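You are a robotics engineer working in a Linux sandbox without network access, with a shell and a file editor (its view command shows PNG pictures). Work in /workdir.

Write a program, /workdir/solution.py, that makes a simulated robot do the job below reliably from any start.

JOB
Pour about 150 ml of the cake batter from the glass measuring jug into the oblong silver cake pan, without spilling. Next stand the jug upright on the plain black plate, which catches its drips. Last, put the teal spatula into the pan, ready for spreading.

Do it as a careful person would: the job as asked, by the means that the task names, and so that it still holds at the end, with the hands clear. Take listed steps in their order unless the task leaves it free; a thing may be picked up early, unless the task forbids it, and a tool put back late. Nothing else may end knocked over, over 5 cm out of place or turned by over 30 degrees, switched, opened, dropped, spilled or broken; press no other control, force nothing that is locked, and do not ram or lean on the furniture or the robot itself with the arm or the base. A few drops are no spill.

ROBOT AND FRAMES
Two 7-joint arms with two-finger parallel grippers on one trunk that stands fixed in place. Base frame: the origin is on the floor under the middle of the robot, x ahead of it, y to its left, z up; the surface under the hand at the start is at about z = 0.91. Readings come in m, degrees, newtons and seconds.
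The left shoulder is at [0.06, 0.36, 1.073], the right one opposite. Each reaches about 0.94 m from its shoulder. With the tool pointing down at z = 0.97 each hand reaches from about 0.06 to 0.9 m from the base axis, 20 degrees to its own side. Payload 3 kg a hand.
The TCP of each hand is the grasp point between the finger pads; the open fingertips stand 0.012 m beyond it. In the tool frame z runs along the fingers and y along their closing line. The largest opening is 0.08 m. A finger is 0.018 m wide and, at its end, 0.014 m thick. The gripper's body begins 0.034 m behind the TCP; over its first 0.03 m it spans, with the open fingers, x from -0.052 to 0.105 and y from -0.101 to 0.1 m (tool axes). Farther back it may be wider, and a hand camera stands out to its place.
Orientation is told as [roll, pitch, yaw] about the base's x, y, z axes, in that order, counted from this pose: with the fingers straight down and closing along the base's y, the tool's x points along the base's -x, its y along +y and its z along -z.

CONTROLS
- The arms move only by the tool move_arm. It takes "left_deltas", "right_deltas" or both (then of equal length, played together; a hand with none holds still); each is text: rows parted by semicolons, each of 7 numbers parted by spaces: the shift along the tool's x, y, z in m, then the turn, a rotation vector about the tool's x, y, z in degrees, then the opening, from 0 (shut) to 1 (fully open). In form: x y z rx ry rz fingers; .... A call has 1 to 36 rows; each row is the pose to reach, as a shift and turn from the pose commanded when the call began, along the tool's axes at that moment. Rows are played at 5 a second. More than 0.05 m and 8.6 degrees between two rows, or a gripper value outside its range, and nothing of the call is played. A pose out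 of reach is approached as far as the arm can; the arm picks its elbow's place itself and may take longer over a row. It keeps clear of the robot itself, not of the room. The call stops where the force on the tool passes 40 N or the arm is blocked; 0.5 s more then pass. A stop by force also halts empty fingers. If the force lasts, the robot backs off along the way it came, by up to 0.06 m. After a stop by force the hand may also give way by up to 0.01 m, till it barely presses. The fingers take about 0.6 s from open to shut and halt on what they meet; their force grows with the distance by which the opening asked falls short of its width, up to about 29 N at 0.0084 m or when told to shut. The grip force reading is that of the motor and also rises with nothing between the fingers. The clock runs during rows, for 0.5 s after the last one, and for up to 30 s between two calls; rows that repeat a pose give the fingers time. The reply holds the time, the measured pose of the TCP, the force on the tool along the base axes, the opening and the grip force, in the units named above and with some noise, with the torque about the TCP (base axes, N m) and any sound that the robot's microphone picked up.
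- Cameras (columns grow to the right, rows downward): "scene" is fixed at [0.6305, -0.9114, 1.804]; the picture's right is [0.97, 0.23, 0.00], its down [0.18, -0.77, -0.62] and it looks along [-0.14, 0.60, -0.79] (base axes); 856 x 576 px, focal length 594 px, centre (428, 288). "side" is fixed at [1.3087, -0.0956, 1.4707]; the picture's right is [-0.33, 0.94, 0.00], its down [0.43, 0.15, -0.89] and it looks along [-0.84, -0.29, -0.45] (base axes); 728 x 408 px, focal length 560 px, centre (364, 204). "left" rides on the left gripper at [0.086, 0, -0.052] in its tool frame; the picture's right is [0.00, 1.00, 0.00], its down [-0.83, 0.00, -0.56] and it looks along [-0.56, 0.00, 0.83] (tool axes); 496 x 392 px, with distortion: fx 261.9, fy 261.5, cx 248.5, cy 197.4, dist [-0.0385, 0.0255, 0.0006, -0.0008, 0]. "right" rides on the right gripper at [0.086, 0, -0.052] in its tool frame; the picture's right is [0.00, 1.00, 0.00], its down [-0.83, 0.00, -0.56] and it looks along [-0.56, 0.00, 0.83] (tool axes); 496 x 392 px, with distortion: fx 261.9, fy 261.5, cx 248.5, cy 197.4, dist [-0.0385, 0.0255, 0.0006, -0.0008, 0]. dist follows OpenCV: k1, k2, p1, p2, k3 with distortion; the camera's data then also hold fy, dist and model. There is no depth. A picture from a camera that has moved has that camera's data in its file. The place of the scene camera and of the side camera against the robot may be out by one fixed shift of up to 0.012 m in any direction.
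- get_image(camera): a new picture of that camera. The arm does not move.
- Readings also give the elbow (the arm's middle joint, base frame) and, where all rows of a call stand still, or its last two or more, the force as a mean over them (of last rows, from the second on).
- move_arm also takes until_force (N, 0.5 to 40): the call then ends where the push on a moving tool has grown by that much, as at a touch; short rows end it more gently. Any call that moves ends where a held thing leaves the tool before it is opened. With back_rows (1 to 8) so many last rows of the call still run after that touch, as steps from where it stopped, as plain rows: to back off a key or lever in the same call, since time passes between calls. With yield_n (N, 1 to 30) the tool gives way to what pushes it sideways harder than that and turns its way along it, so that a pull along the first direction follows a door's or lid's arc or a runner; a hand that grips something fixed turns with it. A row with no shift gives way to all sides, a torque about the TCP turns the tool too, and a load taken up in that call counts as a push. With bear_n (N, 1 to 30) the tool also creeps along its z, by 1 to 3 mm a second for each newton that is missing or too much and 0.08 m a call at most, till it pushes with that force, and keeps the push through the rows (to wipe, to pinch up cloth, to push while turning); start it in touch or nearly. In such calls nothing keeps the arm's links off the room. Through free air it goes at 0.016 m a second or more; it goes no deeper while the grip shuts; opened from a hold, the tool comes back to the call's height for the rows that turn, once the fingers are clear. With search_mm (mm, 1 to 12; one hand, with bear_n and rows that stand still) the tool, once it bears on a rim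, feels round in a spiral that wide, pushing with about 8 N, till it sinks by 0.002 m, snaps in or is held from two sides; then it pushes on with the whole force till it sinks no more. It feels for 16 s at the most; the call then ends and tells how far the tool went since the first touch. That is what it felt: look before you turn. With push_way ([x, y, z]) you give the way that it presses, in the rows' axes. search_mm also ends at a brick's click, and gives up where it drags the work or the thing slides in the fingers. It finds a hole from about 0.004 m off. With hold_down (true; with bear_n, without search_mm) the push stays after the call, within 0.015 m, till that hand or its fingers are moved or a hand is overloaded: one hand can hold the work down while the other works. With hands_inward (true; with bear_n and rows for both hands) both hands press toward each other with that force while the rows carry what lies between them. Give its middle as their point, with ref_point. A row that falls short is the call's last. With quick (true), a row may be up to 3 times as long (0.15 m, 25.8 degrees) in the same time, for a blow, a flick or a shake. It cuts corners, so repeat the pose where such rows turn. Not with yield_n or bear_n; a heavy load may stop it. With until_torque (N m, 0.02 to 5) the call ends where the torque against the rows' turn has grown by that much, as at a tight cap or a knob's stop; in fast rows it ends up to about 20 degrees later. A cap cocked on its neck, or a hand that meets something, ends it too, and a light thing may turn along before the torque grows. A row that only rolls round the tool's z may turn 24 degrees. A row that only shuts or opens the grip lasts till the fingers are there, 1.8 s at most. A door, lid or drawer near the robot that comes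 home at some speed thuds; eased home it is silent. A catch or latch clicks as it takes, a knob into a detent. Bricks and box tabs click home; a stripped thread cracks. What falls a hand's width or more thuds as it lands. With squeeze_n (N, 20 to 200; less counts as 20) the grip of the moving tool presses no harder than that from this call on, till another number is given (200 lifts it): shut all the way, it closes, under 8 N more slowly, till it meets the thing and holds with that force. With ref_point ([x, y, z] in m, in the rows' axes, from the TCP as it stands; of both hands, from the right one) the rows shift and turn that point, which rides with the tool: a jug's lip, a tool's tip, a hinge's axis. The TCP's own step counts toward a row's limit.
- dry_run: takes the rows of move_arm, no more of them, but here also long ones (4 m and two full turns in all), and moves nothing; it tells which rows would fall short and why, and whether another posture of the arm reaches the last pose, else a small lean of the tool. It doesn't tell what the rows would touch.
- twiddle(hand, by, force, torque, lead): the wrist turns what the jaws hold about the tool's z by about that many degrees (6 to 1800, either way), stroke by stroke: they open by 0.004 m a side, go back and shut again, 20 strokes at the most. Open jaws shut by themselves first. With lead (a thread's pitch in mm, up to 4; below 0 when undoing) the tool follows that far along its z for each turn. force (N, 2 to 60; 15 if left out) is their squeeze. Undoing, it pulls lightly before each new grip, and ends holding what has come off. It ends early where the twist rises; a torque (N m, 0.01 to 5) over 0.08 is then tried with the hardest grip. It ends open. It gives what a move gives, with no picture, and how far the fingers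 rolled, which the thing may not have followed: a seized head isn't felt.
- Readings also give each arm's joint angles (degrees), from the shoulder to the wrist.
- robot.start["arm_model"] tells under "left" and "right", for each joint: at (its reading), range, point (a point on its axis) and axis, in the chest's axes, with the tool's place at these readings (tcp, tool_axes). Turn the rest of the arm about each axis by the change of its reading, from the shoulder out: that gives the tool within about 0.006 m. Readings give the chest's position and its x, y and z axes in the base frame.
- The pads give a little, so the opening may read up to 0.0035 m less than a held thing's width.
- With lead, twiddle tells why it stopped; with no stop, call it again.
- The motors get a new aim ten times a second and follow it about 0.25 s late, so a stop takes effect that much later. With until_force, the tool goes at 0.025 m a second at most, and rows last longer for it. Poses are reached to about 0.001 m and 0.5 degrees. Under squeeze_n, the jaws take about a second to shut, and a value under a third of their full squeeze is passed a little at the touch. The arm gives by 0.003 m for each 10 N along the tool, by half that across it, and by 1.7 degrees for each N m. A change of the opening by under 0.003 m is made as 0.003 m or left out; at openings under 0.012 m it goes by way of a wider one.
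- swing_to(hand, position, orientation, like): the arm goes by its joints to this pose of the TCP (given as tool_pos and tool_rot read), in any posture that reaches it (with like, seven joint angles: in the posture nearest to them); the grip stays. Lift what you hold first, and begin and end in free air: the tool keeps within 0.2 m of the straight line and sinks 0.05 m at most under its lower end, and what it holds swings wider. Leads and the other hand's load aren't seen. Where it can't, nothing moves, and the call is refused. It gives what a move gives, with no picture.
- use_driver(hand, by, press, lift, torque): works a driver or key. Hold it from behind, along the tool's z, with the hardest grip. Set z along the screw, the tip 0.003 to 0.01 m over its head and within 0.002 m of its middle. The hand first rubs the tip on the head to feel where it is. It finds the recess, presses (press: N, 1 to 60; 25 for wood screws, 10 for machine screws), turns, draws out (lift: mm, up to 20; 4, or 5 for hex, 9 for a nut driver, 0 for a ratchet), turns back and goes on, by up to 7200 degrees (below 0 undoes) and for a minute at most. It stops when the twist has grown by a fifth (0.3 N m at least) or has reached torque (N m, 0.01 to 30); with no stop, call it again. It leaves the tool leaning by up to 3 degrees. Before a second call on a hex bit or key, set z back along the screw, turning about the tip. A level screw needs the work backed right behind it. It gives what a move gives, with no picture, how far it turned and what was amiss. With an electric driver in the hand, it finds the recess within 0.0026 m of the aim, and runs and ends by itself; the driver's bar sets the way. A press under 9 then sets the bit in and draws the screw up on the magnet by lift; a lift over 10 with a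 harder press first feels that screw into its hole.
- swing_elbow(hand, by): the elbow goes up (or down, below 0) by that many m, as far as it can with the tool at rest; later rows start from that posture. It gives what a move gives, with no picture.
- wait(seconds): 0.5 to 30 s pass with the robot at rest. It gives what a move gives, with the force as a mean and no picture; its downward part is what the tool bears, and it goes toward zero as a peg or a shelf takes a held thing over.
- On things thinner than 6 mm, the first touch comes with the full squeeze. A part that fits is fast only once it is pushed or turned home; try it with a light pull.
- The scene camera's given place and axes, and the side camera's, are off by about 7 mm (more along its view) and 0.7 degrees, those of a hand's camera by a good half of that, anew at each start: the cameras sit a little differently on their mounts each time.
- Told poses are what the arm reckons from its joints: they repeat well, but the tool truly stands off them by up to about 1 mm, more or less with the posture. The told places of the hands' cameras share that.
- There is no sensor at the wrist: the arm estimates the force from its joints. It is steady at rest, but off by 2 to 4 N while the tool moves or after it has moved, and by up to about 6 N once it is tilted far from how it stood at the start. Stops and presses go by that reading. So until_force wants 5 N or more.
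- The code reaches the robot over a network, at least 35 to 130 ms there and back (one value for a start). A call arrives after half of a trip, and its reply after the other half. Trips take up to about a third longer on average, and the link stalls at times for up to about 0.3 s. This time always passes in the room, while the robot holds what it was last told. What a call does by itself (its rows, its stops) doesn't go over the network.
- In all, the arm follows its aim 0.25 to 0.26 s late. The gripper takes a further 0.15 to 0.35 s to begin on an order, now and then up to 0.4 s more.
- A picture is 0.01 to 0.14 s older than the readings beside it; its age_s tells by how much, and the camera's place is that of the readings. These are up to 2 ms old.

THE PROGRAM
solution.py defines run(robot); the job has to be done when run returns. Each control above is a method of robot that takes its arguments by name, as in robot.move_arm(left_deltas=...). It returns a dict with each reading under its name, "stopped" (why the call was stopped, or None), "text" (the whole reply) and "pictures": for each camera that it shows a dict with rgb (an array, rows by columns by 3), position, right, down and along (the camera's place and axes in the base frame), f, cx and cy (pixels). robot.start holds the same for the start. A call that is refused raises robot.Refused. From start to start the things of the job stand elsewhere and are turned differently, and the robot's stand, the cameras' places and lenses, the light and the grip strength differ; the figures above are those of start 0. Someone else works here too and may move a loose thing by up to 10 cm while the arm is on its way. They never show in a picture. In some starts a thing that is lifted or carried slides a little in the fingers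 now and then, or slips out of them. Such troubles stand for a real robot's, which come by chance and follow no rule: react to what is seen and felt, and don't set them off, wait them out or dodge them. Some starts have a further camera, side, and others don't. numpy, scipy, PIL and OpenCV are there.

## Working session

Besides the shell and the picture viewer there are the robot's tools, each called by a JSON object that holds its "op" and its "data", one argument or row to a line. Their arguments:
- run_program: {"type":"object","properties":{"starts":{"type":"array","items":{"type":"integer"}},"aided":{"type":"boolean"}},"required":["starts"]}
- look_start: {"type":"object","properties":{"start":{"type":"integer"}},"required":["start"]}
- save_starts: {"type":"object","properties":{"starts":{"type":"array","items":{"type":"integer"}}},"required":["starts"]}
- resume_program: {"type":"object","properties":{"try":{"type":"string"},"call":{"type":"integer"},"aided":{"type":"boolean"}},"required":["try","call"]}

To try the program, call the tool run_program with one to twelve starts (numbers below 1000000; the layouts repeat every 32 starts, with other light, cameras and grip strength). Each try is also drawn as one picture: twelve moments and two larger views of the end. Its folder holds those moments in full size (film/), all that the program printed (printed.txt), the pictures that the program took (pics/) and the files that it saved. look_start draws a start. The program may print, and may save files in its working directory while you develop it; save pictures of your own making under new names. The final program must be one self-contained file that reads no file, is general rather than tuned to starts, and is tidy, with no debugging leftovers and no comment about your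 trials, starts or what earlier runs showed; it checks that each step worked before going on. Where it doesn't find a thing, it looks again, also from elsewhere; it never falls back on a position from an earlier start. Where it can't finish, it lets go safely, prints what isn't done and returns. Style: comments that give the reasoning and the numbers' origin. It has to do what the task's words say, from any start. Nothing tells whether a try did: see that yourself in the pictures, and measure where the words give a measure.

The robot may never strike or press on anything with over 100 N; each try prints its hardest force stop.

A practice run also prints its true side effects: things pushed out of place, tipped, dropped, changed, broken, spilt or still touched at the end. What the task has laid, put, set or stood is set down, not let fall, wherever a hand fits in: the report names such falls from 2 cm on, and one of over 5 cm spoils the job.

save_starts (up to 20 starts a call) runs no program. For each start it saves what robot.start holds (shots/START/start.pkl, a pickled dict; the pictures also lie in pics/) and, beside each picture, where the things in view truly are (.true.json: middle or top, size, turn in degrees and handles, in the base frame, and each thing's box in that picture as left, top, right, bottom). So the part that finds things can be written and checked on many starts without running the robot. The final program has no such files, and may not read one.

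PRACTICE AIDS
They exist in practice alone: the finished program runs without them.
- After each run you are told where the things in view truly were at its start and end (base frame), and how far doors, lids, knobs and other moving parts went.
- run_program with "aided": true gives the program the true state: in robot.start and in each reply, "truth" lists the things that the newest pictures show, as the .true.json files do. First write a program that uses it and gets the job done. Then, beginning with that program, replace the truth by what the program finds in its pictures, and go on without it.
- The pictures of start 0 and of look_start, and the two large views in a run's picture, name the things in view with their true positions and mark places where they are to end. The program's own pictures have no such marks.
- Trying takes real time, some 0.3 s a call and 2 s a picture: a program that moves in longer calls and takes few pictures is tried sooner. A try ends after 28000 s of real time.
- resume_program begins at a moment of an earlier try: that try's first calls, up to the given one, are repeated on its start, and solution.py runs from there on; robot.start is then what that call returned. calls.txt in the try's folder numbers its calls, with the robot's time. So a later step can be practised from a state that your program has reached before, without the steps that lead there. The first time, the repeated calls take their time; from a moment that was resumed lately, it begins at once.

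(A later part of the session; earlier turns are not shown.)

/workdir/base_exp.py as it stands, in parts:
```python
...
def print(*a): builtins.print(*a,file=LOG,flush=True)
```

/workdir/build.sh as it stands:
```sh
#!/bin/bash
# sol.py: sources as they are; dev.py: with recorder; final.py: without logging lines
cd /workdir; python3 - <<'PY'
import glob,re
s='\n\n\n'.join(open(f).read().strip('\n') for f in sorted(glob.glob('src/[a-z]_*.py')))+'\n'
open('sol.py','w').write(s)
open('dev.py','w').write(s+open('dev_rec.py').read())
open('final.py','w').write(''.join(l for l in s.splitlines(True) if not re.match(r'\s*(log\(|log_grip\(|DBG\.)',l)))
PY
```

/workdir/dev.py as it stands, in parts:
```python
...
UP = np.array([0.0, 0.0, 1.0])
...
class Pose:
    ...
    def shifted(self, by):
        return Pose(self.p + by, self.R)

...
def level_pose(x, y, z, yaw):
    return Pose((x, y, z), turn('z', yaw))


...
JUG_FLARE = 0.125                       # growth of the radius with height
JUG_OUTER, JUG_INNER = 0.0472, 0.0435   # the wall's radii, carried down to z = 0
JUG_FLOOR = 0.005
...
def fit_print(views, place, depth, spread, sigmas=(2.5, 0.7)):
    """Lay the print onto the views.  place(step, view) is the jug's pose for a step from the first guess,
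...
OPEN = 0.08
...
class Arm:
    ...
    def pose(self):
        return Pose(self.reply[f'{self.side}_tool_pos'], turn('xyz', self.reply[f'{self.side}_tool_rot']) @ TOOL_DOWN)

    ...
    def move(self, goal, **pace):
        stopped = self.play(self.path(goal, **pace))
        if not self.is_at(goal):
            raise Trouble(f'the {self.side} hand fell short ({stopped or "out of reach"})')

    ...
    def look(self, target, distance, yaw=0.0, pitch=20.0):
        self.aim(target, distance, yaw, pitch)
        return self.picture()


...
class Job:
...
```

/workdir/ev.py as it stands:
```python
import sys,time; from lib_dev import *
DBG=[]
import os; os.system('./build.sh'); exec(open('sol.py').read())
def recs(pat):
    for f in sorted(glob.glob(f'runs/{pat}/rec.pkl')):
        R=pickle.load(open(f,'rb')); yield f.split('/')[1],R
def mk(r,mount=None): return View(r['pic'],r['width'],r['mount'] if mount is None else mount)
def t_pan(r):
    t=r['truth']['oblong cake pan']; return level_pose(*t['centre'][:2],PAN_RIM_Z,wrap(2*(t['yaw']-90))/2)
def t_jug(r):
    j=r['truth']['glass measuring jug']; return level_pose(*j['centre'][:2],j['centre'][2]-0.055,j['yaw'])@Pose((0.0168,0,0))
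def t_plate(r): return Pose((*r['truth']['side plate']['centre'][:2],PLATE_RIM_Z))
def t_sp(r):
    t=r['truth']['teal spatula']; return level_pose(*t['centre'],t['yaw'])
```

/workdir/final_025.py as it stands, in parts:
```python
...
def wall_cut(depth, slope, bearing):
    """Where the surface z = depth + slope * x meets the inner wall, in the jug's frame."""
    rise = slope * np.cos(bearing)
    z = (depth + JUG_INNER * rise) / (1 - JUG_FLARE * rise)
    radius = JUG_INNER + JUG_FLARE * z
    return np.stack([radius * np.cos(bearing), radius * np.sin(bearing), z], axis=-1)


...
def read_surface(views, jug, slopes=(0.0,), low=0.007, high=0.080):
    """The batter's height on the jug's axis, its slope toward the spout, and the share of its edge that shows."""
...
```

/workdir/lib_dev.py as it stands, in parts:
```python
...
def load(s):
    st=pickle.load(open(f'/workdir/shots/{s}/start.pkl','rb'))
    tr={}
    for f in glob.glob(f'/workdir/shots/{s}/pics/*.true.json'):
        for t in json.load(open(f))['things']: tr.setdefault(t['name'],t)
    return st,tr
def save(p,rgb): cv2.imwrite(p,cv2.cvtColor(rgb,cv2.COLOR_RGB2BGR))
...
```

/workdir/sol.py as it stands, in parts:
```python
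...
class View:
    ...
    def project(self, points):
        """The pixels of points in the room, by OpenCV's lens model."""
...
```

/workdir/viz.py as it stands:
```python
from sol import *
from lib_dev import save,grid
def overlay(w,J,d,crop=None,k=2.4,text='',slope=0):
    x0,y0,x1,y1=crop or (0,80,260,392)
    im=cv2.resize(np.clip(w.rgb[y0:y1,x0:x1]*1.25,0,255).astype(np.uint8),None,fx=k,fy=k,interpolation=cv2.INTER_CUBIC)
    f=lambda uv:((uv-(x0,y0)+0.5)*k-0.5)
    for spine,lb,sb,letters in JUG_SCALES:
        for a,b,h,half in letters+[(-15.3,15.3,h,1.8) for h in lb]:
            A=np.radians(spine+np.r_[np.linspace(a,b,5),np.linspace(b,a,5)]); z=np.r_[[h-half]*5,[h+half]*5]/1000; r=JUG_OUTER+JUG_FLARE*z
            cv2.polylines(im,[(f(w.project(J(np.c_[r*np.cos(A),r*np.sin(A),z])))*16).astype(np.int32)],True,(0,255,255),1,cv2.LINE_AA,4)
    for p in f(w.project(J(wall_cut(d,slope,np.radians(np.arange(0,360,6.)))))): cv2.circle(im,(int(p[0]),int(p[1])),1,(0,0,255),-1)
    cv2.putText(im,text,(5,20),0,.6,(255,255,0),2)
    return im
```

```bash
cd /workdir && grep -n "pud\|area" t*.py m*.py f*.py g*.py h*.py e*.py base_exp.py 2>/dev/null | grep -v "^final" | cut -c1-200 | head -50; cat o1.txt | head -20
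```

```text
t1.py:4:def puddle(w,c,z=0.928):
t1.py:27:        if t=='pan': print('   pan',puddle(w,(pan[0],pan[1]-0.02))*1000)
t1.py:37:        else: ex='puddle %.1f'%(puddle(side[t],(pan[0],pan[1]-0.02))[2]*1000)
t14.py:8:        jug=v.tool@jug_grip(*s).inverse(); px,area,near=ink_in_view(v,jug,r['depth'],5)
t14.py:10:        for p,a,n in zip(px,area,near):
t7.py:24:        x,e=edge(w,pan[:2]+o,0.929,0.085 if s==3 else 0.075); print('  puddle',(x-np.r_[pan[:2],0])*1000,x[2]**2*1e6/37.3)
tidy1.py:25:sub(d,'''def find_plate(view, area=ANYWHERE, needed=0.27):''','''def find_plate(view, area=ANYWHERE, needed=PLATE_SURE):''')
tidy1.py:36:sub(d,'''    radii = np.arange(max(radius - 0.008''','''    # Between two looks the puddle gains less than a disc of 75 mm radius, which is the whole 150 ml.
tidy1.py:96:sub(j,'''        """Tip on till the wanted amount is as good as in the pan, or the puddle can't be followed."""
tidy1.py:98:''','''        """Tip on till the wanted amount is as good as in the pan, or the puddle can't be followed.
tidy1.py:99:        If no puddle has shown by blind_tilt, the jug is tipped back, to be watched from another side."""
e11.py:10:        m,rr,share=measure_puddle(mk(L[-1],mount),pan(POUR_SPOT),0.06)
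e11.py:11:        out+='|%s%.2f %3.0f %3.0f'%(tag,f,1000*(pan.p[2]-P.p[2]),puddle_ml(rr))
e9.py:5:        DBG.clear(); pan=refit_pan(mk(r),[P],0.5); m,rr,share=measure_puddle(mk(L[-1]),pan(POUR_SPOT),0)
e9.py:6:        out+='| left pan %s fits %.2f V %.1f '%((1000*(pan.p-P.p)).round(),DBG[-1][1],puddle_ml(rr))
e9.py:9:        r=r[0]; pan=refit_pan(mk(r),[P],0.5); m,rr,share=measure_puddle(mk(r),pan(POUR_SPOT),0)
e9.py:10:        out+='| right pan %s V %.1f share %.2f'%((1000*(pan.p-P.p)).round(),puddle_ml(rr),share)
start11 | jug  1.6  0.5 -0.4 z  1.0 m 0.62 [0.64 0.27] V 229 t 5.3 | pre  2.3  0.0 -0.5 z  2.5 m 0.59
start4 | jug -0.2 -0.1 -0.2 z  0.0 m 0.66 [0.6  0.14] V 235 t 3.3 | pre -0.2 -0.2 -0.2 z  0.2 m 0.63
start8 | jug  0.2  1.7 -0.3 z  0.6 m 0.58 [0.6  0.19] V 249 t 4.2 | pre  1.0  0.9 -0.6 z  2.2 m 0.53
start9 | jug  0.8  0.9 -0.8 z  1.8 m 0.53 [0.64 0.16] V 232 t 4.7 | pre  1.4 -2.4 -0.9 z  5.7 m 0.60
start0 | jug  0.2 -1.3 -0.7 z  1.8 m 0.56 [0.69 0.18] V 246 t 4.8 | pre -0.7  2.0 -1.2 z  3.0 m 0.58
start1 | jug -1.0 -1.0 -0.3 z  0.4 m 0.59 [0.66 0.17] V 270 t 4.3 | pre -1.2 -0.8 -0.5 z  0.9 m 0.57
start10 | jug -1.7 -1.4 -0.0 z  0.4 m 0.57 [0.68 0.16] V 260 t 4.4 | pre -1.0 -0.4 -0.2 z  2.7 m 0.58
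start12 | jug  1.5 -0.4 -1.1 z  1.5 m 0.60 [0.74 0.26] V 245 t 4.2 | pre -0.6  0.1 -1.3 z  3.4 m 0.64
start13 | jug  0.8  0.1  0.2 z  1.8 m 0.54 [0.69 0.2 ] V 286 t 4.3 | pre  0.7 -2.1  0.0 z  5.0 m 0.61
start2 | jug -0.5  0.6 -0.9 z -0.1 m 0.67 [0.71 0.22] V 243 t 4.4 | pre -0.8  0.3 -1.2 z  0.2 m 0.57
start3 | jug -0.3  0.2 -0.3 z -0.2 m 0.62 [0.66 0.14] V 224 t 3.3 | pre  0.1  0.6 -0.5 z -0.1 m 0.60
start5 | jug  0.1 -2.6 -0.4 z  1.4 m 0.50 [0.61 0.21] V 237 t 4.8 | pre -1.4 -1.7 -0.5 z  4.1 m 0.53
start6 | jug -1.7  1.1  0.1 z  1.1 m 0.48 [0.63 0.26] V 254 t 4.7 | pre  0.6  0.7 -0.0 z  5.4 m 0.57
start7 | jug -0.4 -0.3 -0.5 z  0.6 m 0.63 [0.65 0.12] V 223 t 3.1 | pre -0.5  0.4 -0.8 z  0.8 m 0.62
```

```bash
cd /workdir && cat t7.py; echo ------; cat t6.py; echo ------; cat t1.py; echo -----; sed -n '/^def run/,$p' runs/007_start1/solution.py; cat runs/007_start1/log.txt | head -60
```

```text
import pickle
from viz import *
from t6 import edge,vol
ims=[]
for s in (1,3):
    v=pickle.load(open(f'runs/008_start{s}/views.pkl','rb'))
    V=[(t,View(r['pictures']['right'],l['right_gripper_width']),[x for x in r['truth'] if 'jug' in x['name']],l) for t,r,l in v if 'right' in r['pictures']]
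    pan=np.array([x for r in v for x in r[1]['truth'] if 'cake' in x['name']][0]['centre'])
    looks=[x[1] for x in V if x[0]=='look0']; j=V[0][2][0]
    mount,e=calibrate_mount(looks,j['centre']); print(mount*1000,e)
    for x in V: x[1].correct(mount)
    for t,d in (('look0',.04),('look1',.015)):
        L=[x for x in V if x[0]==t]; looks=[x[1] for x in L]; j=L[0][2][0]
        J=level_pose(*j['centre'][:2],0.91,j['yaw'])@Pose((0.0168,0,0))
        pl=lambda st,view=None:J.nudged(np.r_[st[:2],0,0,0,st[2]])
        st,m=fit_print(looks,pl,d,(0.004,0.004,0.05)); J0=pl(st); d,sl,q=read_surface(looks,J0,np.arange(-0.04,0.9,0.02),low=0.0)
        print(s,t,'m %.2f d %.1f sl %.2f q %.2f V %.0f'%(m,d*1000,sl,q,vol(d,sl)))
        if t=='look1':
          for w in looks[1:3]:
            c=w.project(J0((0,0,0.05))).astype(int)
            ims.append(overlay(w,J0,d,crop=(c[0]-80,c[1]-90,c[0]+80,c[1]+70),slope=sl,k=2.4,text=f'{s}'))
    w=V[-1][1]
    for o in ([(-0.07,0),(0.09,0)] if s==1 else [(0,0)]):
        x,e=edge(w,pan[:2]+o,0.929,0.085 if s==3 else 0.075); print('  puddle',(x-np.r_[pan[:2],0])*1000,x[2]**2*1e6/37.3)
    for t,w,j,l in V:
        if t in('up65','up72','up82'): ims.append(w.rgb[:384,:384].astype(np.uint8))
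save('pics/a.png',grid(ims,4))
------
import pickle,sys,time
from viz import *
np.set_printoptions(precision=1,suppress=True,linewidth=150)
def edge(w,c,z,r1=0.088):
    th=np.radians(np.arange(0,360,4.)); rs=np.arange(0.008,r1,0.0003); c=np.array(c,float)
    g=np.log(blur(w.rgb[...,0],0.6)+15)
    for it in range(4):
        P=np.stack([c[0]+rs*np.cos(th)[:,None],c[1]+rs*np.sin(th)[:,None],z+0*rs*th[:,None]],-1)
        d=-np.gradient(blur(w.sample(g,P),1.5),axis=1)
        k,_=peak(d); r=rs[0]+k*0.0003; E=c+r[:,None]*np.c_[np.cos(th),np.sin(th)]
        f=least_squares(lambda x:np.linalg.norm(E-x[:2],axis=1)-x[2],np.r_[c,np.median(r)],loss='cauchy',f_scale=0.001); c=f.x[:2]
    return f.x,np.median(abs(f.fun))
def vol(d,sl):
    x,y=np.meshgrid(np.arange(-.06,.06,.001),np.arange(-.06,.06,.001)); r=np.hypot(x,y)
    return np.maximum(0,d+sl*x-np.maximum(JUG_FLOOR,(r-JUG_INNER)/JUG_FLARE)).sum()
if __name__=='__main__':
  ims=[]
  for s in (1,3):
    v=pickle.load(open(f'runs/007_start{s}/views.pkl','rb'))
    V=[(t,View(r['pictures']['right'],l['right_gripper_width']),[x for x in r['truth'] if 'jug' in x['name']],l) for t,r,l in v if 'right' in r['pictures']]
    side={t:View(r['pictures']['side']) for t,r,l in v if 'side' in r['pictures']}
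    pan=np.array([x for r in v for x in r[1]['truth'] if 'cake' in x['name']][0]['centre'])
    looks=[x[1] for x in V if x[0]=='look0']; j=V[0][2][0]
    mount,e=calibrate_mount(looks,j['centre'])
    for x in V: x[1].correct(mount)
    d=0.04
    for th in (0,54,58,61,64,69):
        L=[x for x in V if x[0]=='look%d'%th]; looks=[x[1] for x in L]; j=L[0][2][0]
        J=level_pose(*j['centre'][:2],0.91,j['yaw'])@Pose((0.0168,0,0))
        pl=lambda st,view=None:J.nudged(np.r_[st[:2],0,0,0,st[2]])
        st,m=fit_print(looks,pl,d,(0.004,0.004,0.05)); J0=pl(st); d,sl,q=read_surface(looks,J0,np.arange(-0.04,0.6,0.02),low=0.0)
        if th==0: V0=vol(d,sl)
        R=[edge(x[1],pan[:2],0.929)[0]*1000 for x in V if x[0]=='pan%d'%th]
        print(s,th,'m %.2f d %.1f sl %.2f q %.2f V %.0f out %.0f'%(m,d*1000,sl,q,vol(d,sl),V0-vol(d,sl)),[(r-np.r_[pan[:2]*1000,0]) for r in R], R and R[0][2]**2/(V0-vol(d,sl)))
        if th: print('      side', np.array([edge(side['t%d_%d'%(th,k)],pan[:2]+[.008,-.012],0.929,R[0][2]/1000+.008)[0][2]*1000 for k in range(5)]))
        w=looks[1]; c=w.project(J0((0,0,0.05))).astype(int)
        ims.append(overlay(w,J0,d,crop=(c[0]-80,c[1]-90,c[0]+80,c[1]+70),slope=sl,k=2.4,text=f'{s} {th}'))
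  save('pics/a.png',grid(ims,4))
------
import pickle,sys,time
from viz import *
np.set_printoptions(precision=1,suppress=True,linewidth=150)
def puddle(w,c,z=0.928):
    th=np.radians(np.arange(0,360,4.)); rs=np.arange(0.008,0.09,0.0003); c=np.array(c,float)
    g=np.log(blur(w.rgb[...,0],0.6)+15)
    for it in range(4):
        P=np.stack([c[0]+rs*np.cos(th)[:,None],c[1]+rs*np.sin(th)[:,None],z+0*rs*th[:,None]],-1)
        d=-np.gradient(blur(w.sample(g,P),1.5),axis=1)
        k,_=peak(d); r=rs[0]+k*0.0003; E=c+r[:,None]*np.c_[np.cos(th),np.sin(th)]
        f=least_squares(lambda x:np.linalg.norm(E-x[:2],axis=1)-x[2],np.r_[c,np.median(r)],loss='cauchy',f_scale=0.001); c=f.x[:2]
    return f.x
ims=[]
for s,slant,z0 in ((0,7,.077),(1,4,.077),(3,9.5,.076)):
    v=pickle.load(open(f'runs/006_start{s}/views.pkl','rb'))
    V=[(t,View(r['pictures']['right'],l['right_gripper_width']),[x for x in r['truth'] if 'jug' in x['name']],l) for t,r,l in v if 'right' in r['pictures']]
    side={t:View(r['pictures']['side']) for t,r,l in v if 'side' in r['pictures']}
    pan=[x for r in v for x in r[1]['truth'] if 'cake' in x['name']][0]['centre']
    looks=[x[1] for x in V if x[0]=='look']; j=V[0][2][0]
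    mount,e=calibrate_mount(looks,j['centre'])
    for x in V: x[1].correct(mount)
    J=level_pose(*j['centre'][:2],0.91,j['yaw'])@Pose((0.0168,0,0))
    pl=lambda st,view=None:J.nudged(np.r_[st[:2],0,0,0,st[2]])
    st,m=fit_print(looks,pl,0.04,(0.004,0.004,0.05)); J0=pl(st); d0,_,q=read_surface(looks,J0); V0=volume(d0); print(s,'V0',V0)
    H=None; d=d0
    for t,w,j,l in V:
        if t=='pan': print('   pan',puddle(w,(pan[0],pan[1]-0.02))*1000)
        if t in('look','look2','pan','at') or t.endswith('_0'): continue
        if H is None: H=w.tool.inverse()@J0
        pl=lambda st,view:view.tool@H@Pose((-0.05,0,0.08)).nudged(np.r_[st[0],0,st[1],0,st[2],0])@Pose((0.05,0,-0.08))
        st,m=fit_print([w],pl,d,(0.0015,0.005,0.08),(4,2,0.7)); J=pl(st,w)
        if t=='shut': H=w.tool.inverse()@pl(st*[1,0,0],w)
        err=(J((-0.0168,0,0.0555))-j[0]['centre'])*1000
        if t[0]!='t':
            d,sl,q=read_surface([w],J,np.arange(-0.1,0.4,0.02)); ex='d %.1f slope %.1f out %.0f q %.2f'%(d*1000,np.degrees(np.arctan(sl)),V0-volume(d),q)
            if t in ('up50','up70'): ims.append(overlay(w,J,d,slope=sl,k=2,text=f'{s} {t}'))
        else: ex='puddle %.1f'%(puddle(side[t],(pan[0],pan[1]-0.02))[2]*1000)
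        print('  ',t,st*[1000,1000,57.3],'m %.2f tilt %.1f/%d'%(m,J.tilt,j[0]['tilt']),err,ex)
save('pics/a.png',grid(ims,3))
-----
def run(robot):
    try: exp(robot)
    finally: pickle.dump(out,open('views.pkl','wb'))
out=[]
def exp(robot):
    a=Arm(robot,'right'); l=Arm(robot,'left')
    def pic(tag,cam='right'):
        r=robot.get_image(camera=cam); out.append((tag,r,a.last))
        j=thing(r,'glass measuring jug')
        if j:
            p,R=a.meas(); print('   ',tag,'in hand',np.round(R.T@(j['centre']-p)*1000,1),'tilt',j['tilt'],'hand',np.round(np.degrees(np.arcsin(R[2,1])),1),'w',a.last['right_gripper_width'],a.last['right_grip_force'],a.last['right_wrist_force'][2])
        return r
    j=thing(robot.start,'glass measuring jug'); pan=np.array(thing(robot.start,'oblong cake pan')['centre'])
    slant,z0=6,0.075
    l.go([0.45,0.25,1.3])
    def looks(tag,ax):
      for yaw,pitch,d in [(-60,-10,0.24),(0,-20,0.22),(0,25,0.24),(60,-15,.24),(120,-5,.24),(60,0,.24)]:
        R=rz(yaw)@ry(pitch)@R0
        p=ax+[0,0,0.07]-R@np.array([-0.56,0,0.83])*d-R@CAM_T
        a.go(p,R); r=robot.get_image(camera='right'); out.append((tag,r,a.last))
      return thing(r,'glass measuring jug')
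    G=ry(-slant)@rz(90)@R0; g=np.array([-0.076,0,z0])
    LIP=np.array([0.071,0,0.108])
    def pose(th):
        J=rz(-87)@ry(th); t=np.radians(th)
        lip=np.r_[pan[:2]+[0,-0.0],0.995+max(0.0,0.108*np.cos(t)-0.025*np.sin(t))]
        return lip+J@(g-LIP),J@G
    def tilt(t0,t1,w=2.5):
        n=int(np.ceil(abs(t1-t0)/w)); r=a.play([pose(t) for t in np.linspace(t0,t1,n+1)[1:]]+[pose(t1)])
        if r['stopped']: pic('stopped'); raise SystemExit
    last=0
    for th in (54,58,61,64,69,None):
        ax=np.r_[j['centre'][:2],0.91]+rz(j['yaw'])@[0.0168,0,0]
        j=looks('look%d'%last,ax)
        if last:
          for yaw,pitch,d in [(0,0,0.3),(0,25,0.3)]:
            R=rz(yaw)@ry(pitch)@R0
            a.go(pan-R@np.array([-0.56,0,0.83])*d-R@CAM_T,R); pic('pan%d'%last)
        if th is None: break
        last=th
        Rj=rz(j['yaw']); ax=np.r_[j['centre'][:2],0.91]+Rj@[0.0168,0,0]
        R=Rj@G; p=ax+Rj@g
        a.go(p-R[:,2]*0.05+[0,0,0.07],R,grip=1)
        a.go(p-R[:,2]*0.05,R)
        a.go(p,R,v=0.01); pic('at%d'%th)
        a.go(p,R,grip=0,hold=6); pic('shut%d'%th)
        a.go(p+[0,0,0.02],R,v=0.004); a.go(p+[0,0,0.11],R,v=0.012)
        a.go(*pose(0),v=0.015); pic('pre%d'%th)
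        tilt(0,th-10); tilt(th-10,th,1.0)
        for k in range(5):
            pic('t%d_%d'%(th,k)); pic('t%d_%d'%(th,k),'side'); a.last=robot.wait(seconds=2)
        tilt(th,0); a.last=robot.wait(seconds=1); pic('up%d'%th)
        a.go(p+[0,0,0.11],R,v=0.015); a.go(p+[0,0,0.02],R,v=0.01)
        a.go(p-[0,0,0.01],R,v=0.002,until_force=5); a.go(a.p-[0,0,0.002],a.R); pic('down')
        a.go(a.p,a.R,grip=1,hold=6); a.go(a.p-R[:,2]*0.08,v=0.015)
    at54 in hand [ -0.2 -56.3  26.5] tilt 0 hand -6.0 w 0.0799 0.1 0.4
    shut54 in hand [  0.1 -57.4  26.6] tilt 0 hand -6.0 w 0.0526 21.8 0.2
    pre54 in hand [  1.  -56.6  28.5] tilt 2 hand -5.8 w 0.0526 21.6 -7.6
    t54_0 in hand [  0.2 -57.7  28.5] tilt 55 hand 47.8 w 0.0526 22.2 -5.6
    t54_0 in hand [  0.2 -57.7  28.5] tilt 55 hand 47.8 w 0.0526 22.2 -5.6
    t54_1 in hand [  0.3 -57.7  28.5] tilt 55 hand 47.8 w 0.0527 22.1 -5.5
    t54_1 in hand [  0.3 -57.7  28.5] tilt 55 hand 47.8 w 0.0527 22.1 -5.5
    t54_2 in hand [  0.3 -57.7  28.5] tilt 55 hand 47.8 w 0.0526 21.8 -5.5
    t54_2 in hand [  0.3 -57.7  28.5] tilt 55 hand 47.8 w 0.0526 21.8 -5.5
    t54_3 in hand [  0.3 -57.7  28.5] tilt 55 hand 47.8 w 0.0526 22.0 -5.5
    t54_3 in hand [  0.3 -57.7  28.5] tilt 55 hand 47.8 w 0.0526 22.0 -5.5
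    t54_4 in hand [  0.3 -57.7  28.5] tilt 55 hand 47.8 w 0.0526 22.0 -5.5
    t54_4 in hand [  0.3 -57.7  28.5] tilt 55 hand 47.8 w 0.0526 22.0 -5.5
    up54 in hand [ -0.2 -57.1  28.4] tilt 2 hand -5.9 w 0.0526 22.1 -7.6
STOP stopped in row 11 (right hand): the force on the tool changed by as much as was asked; the commanded pose now lies on the row's line, as far along as the tool got
    down in hand [ -0.1 -57.3  28.1] tilt 0 hand -7.0 w 0.0526 22.3 -1.4
    pan54 in hand [ -54.2 -376.1  184.5] tilt 0 hand 0.7 w 0.0796 0.1 -0.5
    pan54 in hand [ -51.7 -375.5  198.6] tilt 0 hand 0.6 w 0.0796 0.0 -0.6
    at58 in hand [  0.7 -56.5  25.1] tilt 0 hand -5.1 w 0.0796 0.0 0.2
    shut58 in hand [  1.1 -57.9  25.2] tilt 0 hand -5.1 w 0.0527 21.7 0.6
    pre58 in hand [ -0.4 -56.8  28.2] tilt 2 hand -5.0 w 0.0527 21.7 -6.6
    t58_0 in hand [ -0.9 -57.1  28.1] tilt 60 hand 52.7 w 0.0527 21.8 -5.0
    t58_0 in hand [ -0.9 -57.1  28.1] tilt 60 hand 52.7 w 0.0527 21.8 -5.0
    t58_1 in hand [ -0.9 -57.1  28. ] tilt 60 hand 52.7 w 0.0527 21.6 -4.9
    t58_1 in hand [  0.1 -57.1  28. ] tilt 60 hand 52.7 w 0.0527 21.6 -4.9
    t58_2 in hand [  0.1 -57.1  28. ] tilt 60 hand 52.7 w 0.0527 21.5 -4.8
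    t58_2 in hand [ -0.9 -57.1  28. ] tilt 60 hand 52.7 w 0.0527 21.5 -4.8
    t58_3 in hand [  0.1 -57.1  28. ] tilt 60 hand 52.7 w 0.0527 21.2 -4.8
    t58_3 in hand [  0.1 -57.1  28. ] tilt 60 hand 52.7 w 0.0527 21.2 -4.8
    t58_4 in hand [  0.1 -57.2  28.1] tilt 60 hand 52.7 w 0.0527 21.5 -4.8
    t58_4 in hand [ -0.9 -57.2  28. ] tilt 60 hand 52.7 w 0.0527 21.5 -4.8
    up58 in hand [ -0.5 -56.9  28. ] tilt 3 hand -5.0 w 0.0527 21.5 -6.5
STOP stopped in row 11 (right hand): the force on the tool changed by as much as was asked; the commanded pose now lies on the row's line, as far along as the tool got
    down in hand [ -0.7 -57.5  27.7] tilt 1 hand -6.1 w 0.0527 21.1 -2.0
    pan58 in hand [ -53.5 -375.5  185.2] tilt 0 hand 0.6 w 0.0797 0.1 0.1
    pan58 in hand [ -52.5 -375.7  194.5] tilt 0 hand 0.9 w 0.0797 0.1 -0.3
    at61 in hand [ -0.1 -56.5  25.1] tilt 0 hand -5.3 w 0.0797 0.1 0.4
    shut61 in hand [  0.2 -57.8  25.3] tilt 0 hand -5.3 w 0.0527 22.0 0.5
    pre61 in hand [ -0.6 -57.   27. ] tilt 2 hand -5.2 w 0.0527 22.2 -6.8
    t61_0 in hand [  0.1 -56.7  27.6] tilt 62 hand 55.6 w 0.0527 22.3 -4.9
    t61_0 in hand [  0.1 -56.7  27.6] tilt 62 hand 55.6 w 0.0527 22.3 -4.9
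    t61_1 in hand [ -0.  -56.7  27.6] tilt 62 hand 55.6 w 0.0527 22.3 -4.9
    t61_1 in hand [ -0.  -56.7  27.6] tilt 62 hand 55.6 w 0.0527 22.3 -4.9
    t61_2 in hand [ -0.  -56.7  27.6] tilt 62 hand 55.6 w 0.0527 22.1 -4.8
    t61_2 in hand [ -0.  -56.7  27.6] tilt 62 hand 55.6 w 0.0527 22.1 -4.8
    t61_3 in hand [ -0.  -56.7  27.6] tilt 62 hand 55.6 w 0.0527 22.1 -4.7
    t61_3 in hand [ -0.  -56.7  27.6] tilt 62 hand 55.6 w 0.0527 22.1 -4.7
    t61_4 in hand [ -0.  -56.7  27.6] tilt 62 hand 55.6 w 0.0527 22.0 -4.6
    t61_4 in hand [ -0.  -56.7  27.6] tilt 62 hand 55.6 w 0.0527 22.0 -4.6
    up61 in hand [ -0.8 -57.6  27.2] tilt 2 hand -5.3 w 0.0527 21.8 -6.7
STOP stopped in row 11 (right hand): the force on the tool changed by as much as was asked; the commanded pose now lies on the row's line, as far along as the tool got
    down in hand [ -0.8 -57.   27.7] tilt 1 hand -6.1 w 0.0527 21.9 -1.6
    pan61 in hand [ -56.3 -377.1  185.9] tilt 0 hand 0.6 w 0.0797 0.1 0.5
    pan61 in hand [ -52.9 -376.6  196.5] tilt 0 hand 0.6 w 0.0797 0.0 0.4
    at64 in hand [  0.2 -57.4  25.2] tilt 0 hand -5.1 w 0.0797 0.1 -0.3
    shut64 in hand [  0.4 -57.5  25.4] tilt 0 hand -5.2 w 0.0527 21.5 -0.2
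    pre64 in hand [  0.4 -57.2  27.4] tilt 2 hand -5.0 w 0.0526 21.8 -5.9
    t64_0 in hand [ -0.8 -56.6  27.4] tilt 65 hand 58.7 w 0.0526 21.5 -2.9
    t64_0 in hand [ -0.8 -56.6  27.4] tilt 65 hand 58.7 w 0.0526 21.5 -2.9
    t64_1 in hand [ -0.8 -56.7  27.4] tilt 65 hand 58.7 w 0.0526 21.8 -2.7
```

```bash
cd /workdir && sed -n '/^def wall_cut/,/^def refit_jug/p' src_old23/c_jug.py; grep -n "^  puddle\|^  hold\|TROUBLE\|STOP" runs/025_start43/log.txt | cut -c1-150; cat runs/025_start43/calls.txt | wc -l
```

```text
def wall_cut(depth, slope, bearing):
    """Where the surface z = depth + slope * x meets the inner wall, in the jug's frame."""
    rise = slope * np.cos(bearing)
    z = (depth + JUG_INNER * rise) / (1 - JUG_FLARE * rise)
    radius = JUG_INNER + JUG_FLARE * z
    return np.stack([radius * np.cos(bearing), radius * np.sin(bearing), z], axis=-1)


def batter_body(jug, depth):
    """Points round the part of the upright jug that can't be seen through."""
    return jug(np.concatenate([circle(JUG_OUTER + JUG_FLARE * z + 0.003).outline(24)[0] + z * UP for z in (0, depth)]))


def edge_contrast(view, jug, depths, slope):
    """For each bearing and depth: how much brighter the view is inside the batter's edge than outside,
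    and whether that counts.  It doesn't on the near side, where the surface meets the batter's own flank."""
    bearing = np.radians(np.arange(0, 360, 3.0))[:, None]
    local = wall_cut(depths, slope, bearing)
    edge, out = jug(local), np.stack([np.cos(bearing), np.sin(bearing), 0 * bearing], axis=-1) @ jug.R.T
    sight = edge - view.pose.p
    pixel = np.linalg.norm(sight, axis=-1, keepdims=True) / view.focal[0]
    # Green tells pale batter from the red print as well as from a dark ground.
    green = np.log(blur(view.rgb[..., 1], 0.6) + 15)
    inner, outer = edge - 1.3 * pixel * out, edge + 1.3 * pixel * out
    counts = view.sees(inner) & view.sees(outer) & (np.sum(sight * out, axis=-1) > 0) & (local[..., 2] > JUG_FLOOR)
    return (view.sample(green, inner) - view.sample(green, outer)) * counts, counts


def read_surface(views, jug, slopes=(0.0,), low=0.007, high=0.080):
    """The batter's height on the jug's axis, its slope toward the spout, and the share of its edge that shows."""
    depths, best = np.arange(low, high, 0.0002), (-np.inf,)
    for slope in slopes:
        contrast, counts = map(np.concatenate, zip(*[edge_contrast(view, jug, depths, slope) for view in views]))
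        score = blur((np.tanh(contrast / 0.25).sum(axis=0) / (counts.sum(axis=0) + 20))[None], 1.5)[0]
        k = score.argmax()
        best = max(best, (score[k], depths[k], slope, np.sum(contrast[:, k] > 0.04) / (counts[:, k].sum() + 1)))
    return best[1:]


def refit_jug(views, jug, depth, sigmas=(2.5, 0.7)):
6:  hold t 39.6 match 0.76 slide 0.8 bearing -34.1 twist -0.0 true-in-hand [-2. -0. -0.] tilt 2 w 0.0036
7:  hold t 42.7 match 0.68 slide 1.0 bearing -34.1 twist 0.0 true-in-hand [-2. -0. -0.] tilt 0 w 0.0036
8:  hold t 47.3 match 0.74 slide 0.9 bearing -34.1 twist 0.1 true-in-hand [-3. -0.  0.] tilt 1 w 0.0036
9:  hold t 51.1 match 0.44 slide 17.9 bearing -35.7 twist 1.9 true-in-hand [-4.  1. 17.] tilt 1 w 0.0036
10:TROUBLE 51.1 the jug has slid too far in the fingers
11:  hold t 54.7 match 0.64 slide 1.0 bearing -33.9 twist 0.7 true-in-hand [-3. -1.  1.] tilt 2 w 0.0036
12:  hold t 59.0 match 0.72 slide 1.0 bearing -33.9 twist 0.2 true-in-hand [-3.  0.  1.] tilt 2 w 0.0036
13:  hold t 62.8 match 0.67 slide 1.1 bearing -34.1 twist 0.2 true-in-hand [-2.  0.  0.] tilt 1 w 0.0036
14:  hold t 65.9 match 0.73 slide 1.0 bearing -34.1 twist 0.2 true-in-hand [-2.  0.  0.] tilt 1 w 0.0036
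22:  hold t 122.5 match 0.81 slide 0.9 bearing -34.0 twist 0.2 true-in-hand [-2.  1.  1.] tilt 2 w 0.0036
23:  hold t 125.5 match 0.76 slide 1.0 bearing -34.1 twist 0.3 true-in-hand [-2.  0.  1.] tilt 0 w 0.0036
24:  hold t 129.8 match 0.49 slide 12.0 bearing -34.4 twist 2.4 true-in-hand [  0.  -1. -17.] tilt 5 w 0.0043
25:TROUBLE 129.8 the jug has slid too far in the fingers
26:  hold t 132.6 match 0.42 slide 12.0 bearing -34.4 twist 2.4 true-in-hand [ -0.  -1. -22.] tilt 1 w 0.0036
27:  hold t 137.5 match 0.41 slide 12.0 bearing -34.4 twist 2.4 true-in-hand [  0.  -0. -21.] tilt 2 w 0.0036
28:  hold t 140.5 match 0.45 slide 16.9 bearing -32.5 twist 1.6 true-in-hand [ -0.  -1. -16.] tilt 1 w 0.0036
36:  hold t 189.2 match 0.76 slide 0.9 bearing -34.2 twist -0.2 true-in-hand [-2. -0.  1.] tilt 2 w 0.0036
37:  hold t 192.1 match 0.81 slide 1.0 bearing -34.3 twist -0.2 true-in-hand [-2.  0.  0.] tilt 1 w 0.0036
38:  hold t 196.5 match 0.81 slide 0.9 bearing -34.1 twist 0.1 true-in-hand [-3. -1.  0.] tilt 1 w 0.0036
39:  hold t 200.8 match 0.76 slide 1.0 bearing -34.3 twist 0.1 true-in-hand [-3. -1.  0.] tilt 0 w 0.0036
41:  puddle t 204.1 tilt 35.0 V 146.8 share 0.12 [-73. -14.] true-in-hand [-3. -1.  1.] tilt 36 w 0.0036
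42:  puddle t 210.0 tilt 45.0 V 1.7 share 0.07 [-38. -18.] true-in-hand [-2.  0.  1.] tilt 46 w 0.0036
43:  puddle t 210.9 tilt 47.0 V 132.3 share 0.12 [-77. -10.] true-in-hand [-2.  0.  1.] tilt 48 w 0.0036
44:  puddle t 211.8 tilt 49.0 V 142.4 share 0.20 [-74. -20.] true-in-hand [-2. -1.  1.] tilt 50 w 0.0036
45:  puddle t 212.7 tilt 51.0 V 143.4 share 0.21 [-74. -20.] true-in-hand [-1. -1.  1.] tilt 52 w 0.0036
46:  puddle t 213.6 tilt 53.0 V 0.8 share 0.00 [-46.   4.] true-in-hand [-2. -0.  1.] tilt 54 w 0.0036
47:  puddle t 214.5 tilt 55.0 V 135.9 share 0.18 [-76. -21.] true-in-hand [-2. -0.  1.] tilt 56 w 0.0036
48:  puddle t 215.5 tilt 57.0 V 134.2 share 0.24 [-76. -21.] true-in-hand [-2. -1.  1.] tilt 58 w 0.0036
49:  puddle t 216.4 tilt 59.0 V 134.2 share 0.15 [-76. -12.] true-in-hand [-2. -0.  1.] tilt 59 w 0.0036
50:  puddle t 217.4 tilt 61.0 V 4.8 share 1.00 [-56.   3.] true-in-hand [-2. -0.  2.] tilt 62 w 0.0036
51:  puddle t 218.3 tilt 63.0 V 9.7 share 1.00 [-56.   3.] true-in-hand [-2. -0.  1.] tilt 64 w 0.0036
52:  puddle t 219.2 tilt 64.9 V 16.3 share 0.96 [-56.   3.] true-in-hand [-2. -1.  2.] tilt 65 w 0.0036
53:  puddle t 220.1 tilt 66.3 V 24.6 share 1.00 [-58.   3.] true-in-hand [-2. -0.  1.] tilt 67 w 0.0036
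54:  puddle t 220.9 tilt 67.3 V 33.2 share 1.00 [-58.   3.] true-in-hand [-1. -0.  1.] tilt 68 w 0.0036
55:  puddle t 221.8 tilt 67.7 V 40.9 share 1.00 [-58.   3.] true-in-hand [-2. -0.  1.] tilt 68 w 0.0036
56:  puddle t 222.7 tilt 68.2 V 48.4 share 1.00 [-58.   3.] true-in-hand [-2.  1.  2.] tilt 69 w 0.0036
57:  puddle t 223.6 tilt 69.1 V 55.1 share 1.00 [-58.   3.] true-in-hand [-2.  0.  1.] tilt 70 w 0.0036
58:  puddle t 224.5 tilt 70.1 V 61.6 share 1.00 [-58.   3.] true-in-hand [-1.  0.  1.] tilt 71 w 0.0036
59:  puddle t 225.4 tilt 71.3 V 67.8 share 1.00 [-58.   3.] true-in-hand [-3. -1.  1.] tilt 72 w 0.0036
60:  puddle t 226.2 tilt 72.6 V 73.2 share 1.00 [-58.   3.] true-in-hand [-2. -0.  1.] tilt 73 w 0.0036
61:  puddle t 227.1 tilt 73.9 V 79.4 share 1.00 [-58.   3.] true-in-hand [-2. -0.  1.] tilt 74 w 0.0036
62:  puddle t 228.0 tilt 75.3 V 85.1 share 0.98 [-58.   3.] true-in-hand [-2. -1.  1.] tilt 76 w 0.0036
63:  puddle t 228.9 tilt 76.7 V 90.8 share 1.00 [-58.   3.] true-in-hand [-2. -0.  1.] tilt 77 w 0.0036
64:  puddle t 229.7 tilt 78.2 V 96.9 share 0.98 [-58.   2.] true-in-hand [-2. -1.  1.] tilt 79 w 0.0036
65:  puddle t 230.6 tilt 79.5 V 102.9 share 1.00 [-58.   2.] true-in-hand [-2. -0.  1.] tilt 80 w 0.0036
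66:  puddle t 231.5 tilt 80.6 V 109.4 share 0.99 [-57.   2.] true-in-hand [-1.  0.  1.] tilt 81 w 0.0036
67:  puddle t 232.3 tilt 81.4 V 115.1 share 1.00 [-58.   2.] true-in-hand [-2. -0.  1.] tilt 82 w 0.0036
68:  puddle t 233.4 tilt 81.7 V 122.1 share 1.00 [-58.   2.] true-in-hand [-2.  0.  2.] tilt 82 w 0.0036
69:  puddle t 234.3 tilt 81.8 V 127.6 share 1.00 [-58.   2.] true-in-hand [-2. -0.  2.] tilt 82 w 0.0036
70:  puddle t 235.2 tilt 81.7 V 133.1 share 0.98 [-58.   2.] true-in-hand [-2. -1.  1.] tilt 82 w 0.0036
71:  puddle t 236.0 tilt 81.2 V 137.8 share 1.00 [-58.   2.] true-in-hand [-2.  0.  1.] tilt 82 w 0.0036
72:  puddle t 236.9 tilt 80.6 V 142.1 share 1.00 [-58.   2.] true-in-hand [-1.  0.  1.] tilt 81 w 0.0036
73:  puddle t 237.8 tilt 80.1 V 146.1 share 1.00 [-58.   2.] true-in-hand [-2.  0.  1.] tilt 81 w 0.0036
74:  puddle t 240.1 tilt 35.0 V 157.0 share 1.00 [-58.   1.] true-in-hand [-2. -1.  0.] tilt 36 w 0.0036
75:  hold t 246.5 match 0.58 slide 1.2 bearing -34.3 twist 0.2 true-in-hand [-3. -0.  1.] tilt 1 w 0.0036
76:  hold t 250.7 match 0.61 slide 1.2 bearing -34.0 twist 0.2 true-in-hand [-2. -0.  1.] tilt 1 w 0.0036
77:  hold t 253.6 match 0.65 slide 1.2 bearing -34.3 twist 0.1 true-in-hand [-3.  0.  1.] tilt 0 w 0.0036
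80:  hold t 256.1 match 0.64 slide 1.1 bearing -34.1 twist 0.3 true-in-hand [-3. -0.  1.] tilt 1 w 0.0036
281
```

```bash
cd /workdir && { echo "import numpy as np"; sed -n '/^def wall_cut/,/^def batter_body/p' src_old23/c_jug.py | head -n -1; sed -n '/^def edge_contrast/,/^def refit_jug/p' src_old23/c_jug.py | head -n -1; cat <<'EOF'
def vol(d,sl):
    x,y=np.meshgrid(np.arange(-.06,.06,.0005),np.arange(-.06,.06,.0005)); r=np.hypot(x,y)
    return np.maximum(0,d+sl*x-np.maximum(JUG_FLOOR,(r-JUG_INNER)/JUG_FLARE)).sum()/4
def free(views,jug,depth):
    place=lambda step,view=None: level_pose(*(jug.p+step[:3]),jug.yaw+step[3])
    step,m=fit_print(views,place,depth,(0.01,0.01,0.01,3),(2.5,0.7,0.7)); return place(step),m,step
EOF
} > slope_lib.py; cat > dev_level.py <<'EOF'


def _pose_for_level(robot):
    job = Job(robot); a = job.right; a.opening = OPEN
    a.move(a.pose.shifted(np.clip(1.2 - a.pose.p[2], 0, 0.15) * UP))
    a.look(np.array([0.75, -0.45, 0.91]), 0.5, 0)
    t = TRUTH['glass measuring jug']; jug = level_pose(*t['centre'], t['yaw'])((0.0168, 0, -0.02))
    for yaw, pitch in ((0, -20), (-45, -15), (-80, -15), (0, 20), (45, -15), (80, -15), (20, -30)):
        a.look(jug, 0.25, yaw, pitch)
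_run = _pose_for_level
EOF
cat dev.py dev_level.py > solution.py; for r in 025_start43 026_start45 026_start38; do echo $r; python3 - <<EOF
import pickle
R=pickle.load(open('runs/$r/rec.pkl','rb')); t=[r['time'] for r in R if 'jug_is_on_plate' in r['tag']][0]
print(t,[l.strip() for l in open('runs/$r/calls.txt') if abs(float(l.split()[1])-t)<0.5])
EOF
done
```

```text
025_start43
269.6 ['245 269.6 s move_arm', '246 269.7 s get_image', '247 270.0 s dry_run']
026_start45
118.9 ['116 118.9 s move_arm', '117 119.0 s get_image']
026_start38
117.6 ['115 117.6 s move_arm', '116 117.6 s get_image', '117 118.0 s dry_run']
```

{"op": "resume_program", "data": {
  "try": "026_start38",
  "call": 115,
  "aided": true
}}

```text
start 38: the program ran to its end; ended at 119 s after 1 calls; force stops 0; side effects: none; picture: runs/027_start38/film.png
truly, at the start (base frame, m): glass measuring jug middle [0.537, -0.442, 0.965], turned 105.0 degrees; oblong cake pan middle [0.615, -0.132, 0.953], turned 93.0 degrees; side plate middle [0.809, -0.454, 0.92], turned 124.0 degrees; teal spatula middle [0.367, -0.395, 0.915], turned 89.0 degrees; hand mixer speed slider middle [0.405, -0.643, 1.065], slid to 0.0 (shut 0.0, open 0.012); beater eject button middle [0.374, -0.645, 1.064], slid to -0.0 (shut 0.0, open 0.004); hand mixer middle [0.37, -0.654, 0.985], turned 94.0 degrees; measuring spoon middle [0.466, -0.729, 0.929], turned -65.0 degrees
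truly, at the end (base frame, m): glass measuring jug middle [0.795, -0.464, 0.971], turned 29.0 degrees; oblong cake pan middle [0.615, -0.132, 0.953], turned 93.0 degrees; side plate middle [0.809, -0.454, 0.92], turned 124.0 degrees; teal spatula middle [0.367, -0.395, 0.915], turned 89.0 degrees; clear bowl cover middle [0.69, -0.841, 1.142], turned 90.0 degrees; far left burner knob middle [0.485, 0.369, 0.926], turned to 0.0 degrees (shut 0.0, open 200.0); steel mixer bowl middle [0.682, -0.816, 1.029], turned 109.0 degrees; hand mixer speed slider middle [0.405, -0.643, 1.065], slid to 0.0 (shut 0.0, open 0.012); stand mixer whisk middle [0.69, -0.847, 1.314], turned to 0.0 degrees (shut 0.0, open 360.0); white glass mixing bowl middle [0.99, -0.75, 0.976], turned 90.0 degrees; large measuring cup middle [0.573, -0.753, 0.942], turned 60.0 degrees; far right burner knob middle [0.583, 0.369, 0.926], turned to 0.0 degrees (shut 0.0, open 200.0)
truly, parts that move: hand mixer speed slider slides from 0 (shut) to 12 (open) mm: 0 at the start, 0 to 0 on the way, 0 at the end; beater eject button slides from 0 (shut) to 4 (open) mm: -0 at the start, -0 to -0 on the way, -0 at the end; far left burner knob turns from 0 (shut) to 200 (open) degrees: 0 at the start, 0 to 0 on the way, 0 at the end; far right burner knob turns from 0 (shut) to 200 (open) degrees: 0 at the start, 0 to 0 on the way, 0 at the end; top peninsula drawer slides from 0 (shut) to 475 (open) mm: 0 at the start, 0 to 0 on the way, 0 at the end; oven temperature dial turns from 0 (shut) to 260 (open) degrees: 0 at the start, 0 to 0 on the way, 0 at the end; stand mixer whisk turns from 0 (shut) to 360 (open) degrees: 0 at the start, 0 to 0 on the way, 0 at the end
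CRASH
```

{"op": "resume_program", "data": {
  "try": "025_start43",
  "call": 245,
  "aided": true
}}

```text
start 43: the program ran to its end; ended at 288 s after 26 calls; force stops 0; side effects: none; picture: runs/028_start43/film.png
truly, at the start (base frame, m): glass measuring jug middle [0.509, -0.446, 0.965], turned 68.0 degrees; oblong cake pan middle [0.615, -0.132, 0.953], turned 93.0 degrees; side plate middle [0.771, -0.442, 0.92], turned 57.0 degrees; teal spatula middle [0.361, -0.385, 0.915], turned 84.0 degrees; hand mixer speed slider middle [0.405, -0.643, 1.065], slid to 0.0 (shut 0.0, open 0.012); beater eject button middle [0.374, -0.645, 1.064], slid to -0.0 (shut 0.0, open 0.004); hand mixer middle [0.37, -0.654, 0.985], turned 94.0 degrees
truly, at the end (base frame, m): glass measuring jug middle [0.756, -0.451, 0.971], turned 28.0 degrees; oblong cake pan middle [0.616, -0.131, 0.953], turned 93.0 degrees; side plate middle [0.771, -0.442, 0.92], turned 57.0 degrees; teal spatula middle [0.361, -0.385, 0.915], turned 84.0 degrees; steel mixer bowl middle [0.682, -0.816, 1.029], turned 109.0 degrees; clear bowl cover middle [0.69, -0.841, 1.142], turned 90.0 degrees; white glass mixing bowl middle [0.99, -0.75, 0.976], turned 90.0 degrees; large measuring cup middle [0.573, -0.753, 0.942], turned 60.0 degrees; leaf-patterned plate middle [0.536, -0.772, 0.922], turned 100.0 degrees; hand mixer speed slider middle [0.405, -0.643, 1.065], slid to 0.0 (shut 0.0, open 0.012); measuring spoon middle [0.466, -0.729, 0.929], turned -65.0 degrees; stand mixer whisk middle [0.69, -0.847, 1.314], turned to 0.0 degrees (shut 0.0, open 360.0); beater eject button middle [0.374, -0.645, 1.064], slid to -0.0 (shut 0.0, open 0.004); far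 left burner knob middle [0.485, 0.369, 0.926], turned to 0.0 degrees (shut 0.0, open 200.0); steel beater middle [0.49, -0.792, 0.946], turned 94.0 degrees; hand mixer middle [0.37, -0.654, 0.985], turned 94.0 degrees
truly, parts that move: hand mixer speed slider slides from 0 (shut) to 12 (open) mm: 0 at the start, 0 to 0 on the way, 0 at the end; beater eject button slides from 0 (shut) to 4 (open) mm: -0 at the start, -0 to -0 on the way, -0 at the end; far left burner knob turns from 0 (shut) to 200 (open) degrees: 0 at the start, 0 to 0 on the way, 0 at the end; far right burner knob turns from 0 (shut) to 200 (open) degrees: 0 at the start, 0 to 0 on the way, 0 at the end; top peninsula drawer slides from 0 (shut) to 475 (open) mm: 0 at the start, 0 to 0 on the way, 0 at the end; stand mixer whisk turns from 0 (shut) to 360 (open) degrees: 0 at the start, 0 to 0 on the way, 0 at the end; second peninsula drawer slides from 0 (shut) to 475 (open) mm: 0 at the start, 0 to 0 on the way, 0 at the end
```

```bash
cd /workdir && cat runs/027_start38/log.txt; cat > q17.py <<'EOF'
from ev import *
exec(open('slope_lib.py').read())
from PIL import Image, ImageDraw
import sys
src,res=sys.argv[1:3]
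R=pickle.load(open(f'runs/{src}/rec.pkl','rb')); Q=pickle.load(open(f'runs/{res}/rec.pkl','rb'))
idx=[i for i,r in enumerate(R) if 'measure_jug' in r['tag'] and 'search' not in r['tag']][:4]
mount=R[idx[-1]+1]['mount']; V=[mk(R[k],mount) for k in idx]
jug,m,st=free(V,t_jug(R[idx[0]]),0.04); d,sl,q=read_surface(V,jug,np.arange(-0.06,0.07,0.02)); V0=vol(d,sl)
print('before d %.1f slope %.2f q %.2f V %.0f'%(1000*d,sl,q,V0),st)
V=[mk(r,mount) for r in Q[1:]]
jug,m,st=free(V,t_jug(Q[1]),0.02); d,sl,q=read_surface(V,jug,np.arange(-0.04,0.4,0.01)); V1=vol(d,sl)
print('after d %.1f slope %.2f q %.2f V %.0f'%(1000*d,sl,q,V1),st,m,'poured %.0f'%(V0-V1))
ims=[]
for v in V[:6]:
    c=v.project(jug((0,0,0.04))).astype(int); S=3;H=80
    im=Image.fromarray(np.clip(v.rgb[c[1]-H:c[1]+H,c[0]-H:c[0]+H]*1.3,0,255).astype(np.uint8)).resize((2*H*S,2*H*S),Image.LANCZOS); dr=ImageDraw.Draw(im)
    p=(v.project(jug(wall_cut(d,sl,np.radians(np.arange(0,360,8.)))))-c+H+0.5)*S
    for q in p: dr.ellipse([q[0]-1,q[1]-1,q[0]+1,q[1]+1],fill='lime')
    ims.append(np.array(im))
Image.fromarray(np.vstack([np.hstack(ims[:3]),np.hstack(ims[3:6])])).save('pics/v.png')
EOF
python3 q17.py 025_start43 028_start43
```

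```text
  STOP right 118.5 None {} [ 0.7585 -0.454   1.172 ] 0.08 [-0.9, -0.6, 0.7] ['right hand out of reach, approached as far as the arm can: row 1 (row 1: the arm is stretched; short by 0.028 m and 0.0 degrees)']
Traceback (most recent call last):
  File "solution.py", line 1365, in run
    try: _run(robot)
         ~~~~^^^^^^^
  File "solution.py", line 1386, in _pose_for_level
    a.move(a.pose.shifted(np.clip(1.2 - a.pose.p[2], 0, 0.15) * UP))
    ~~~~~~^^^^^^^^^^^^^^^^^^^^^^^^^^^^^^^^^^^^^^^^^^^^^^^^^^^^^^^^^^
  File "solution.py", line 823, in move
    raise Trouble(f'the {self.side} hand fell short ({stopped or "out of reach"})')
<run_path>.Trouble: the right hand fell short (out of reach)

before d 42.6 slope 0.00 q 1.00 V 255 [ 0.00069514  0.00112937  0.00116942 -0.18244427]
after d 21.6 slope 0.13 q 0.86 V 107 [ 1.20532871e-03  1.05147127e-04  1.35518598e-03 -8.01222831e-01] 0.6538791944894916 poured 149
```

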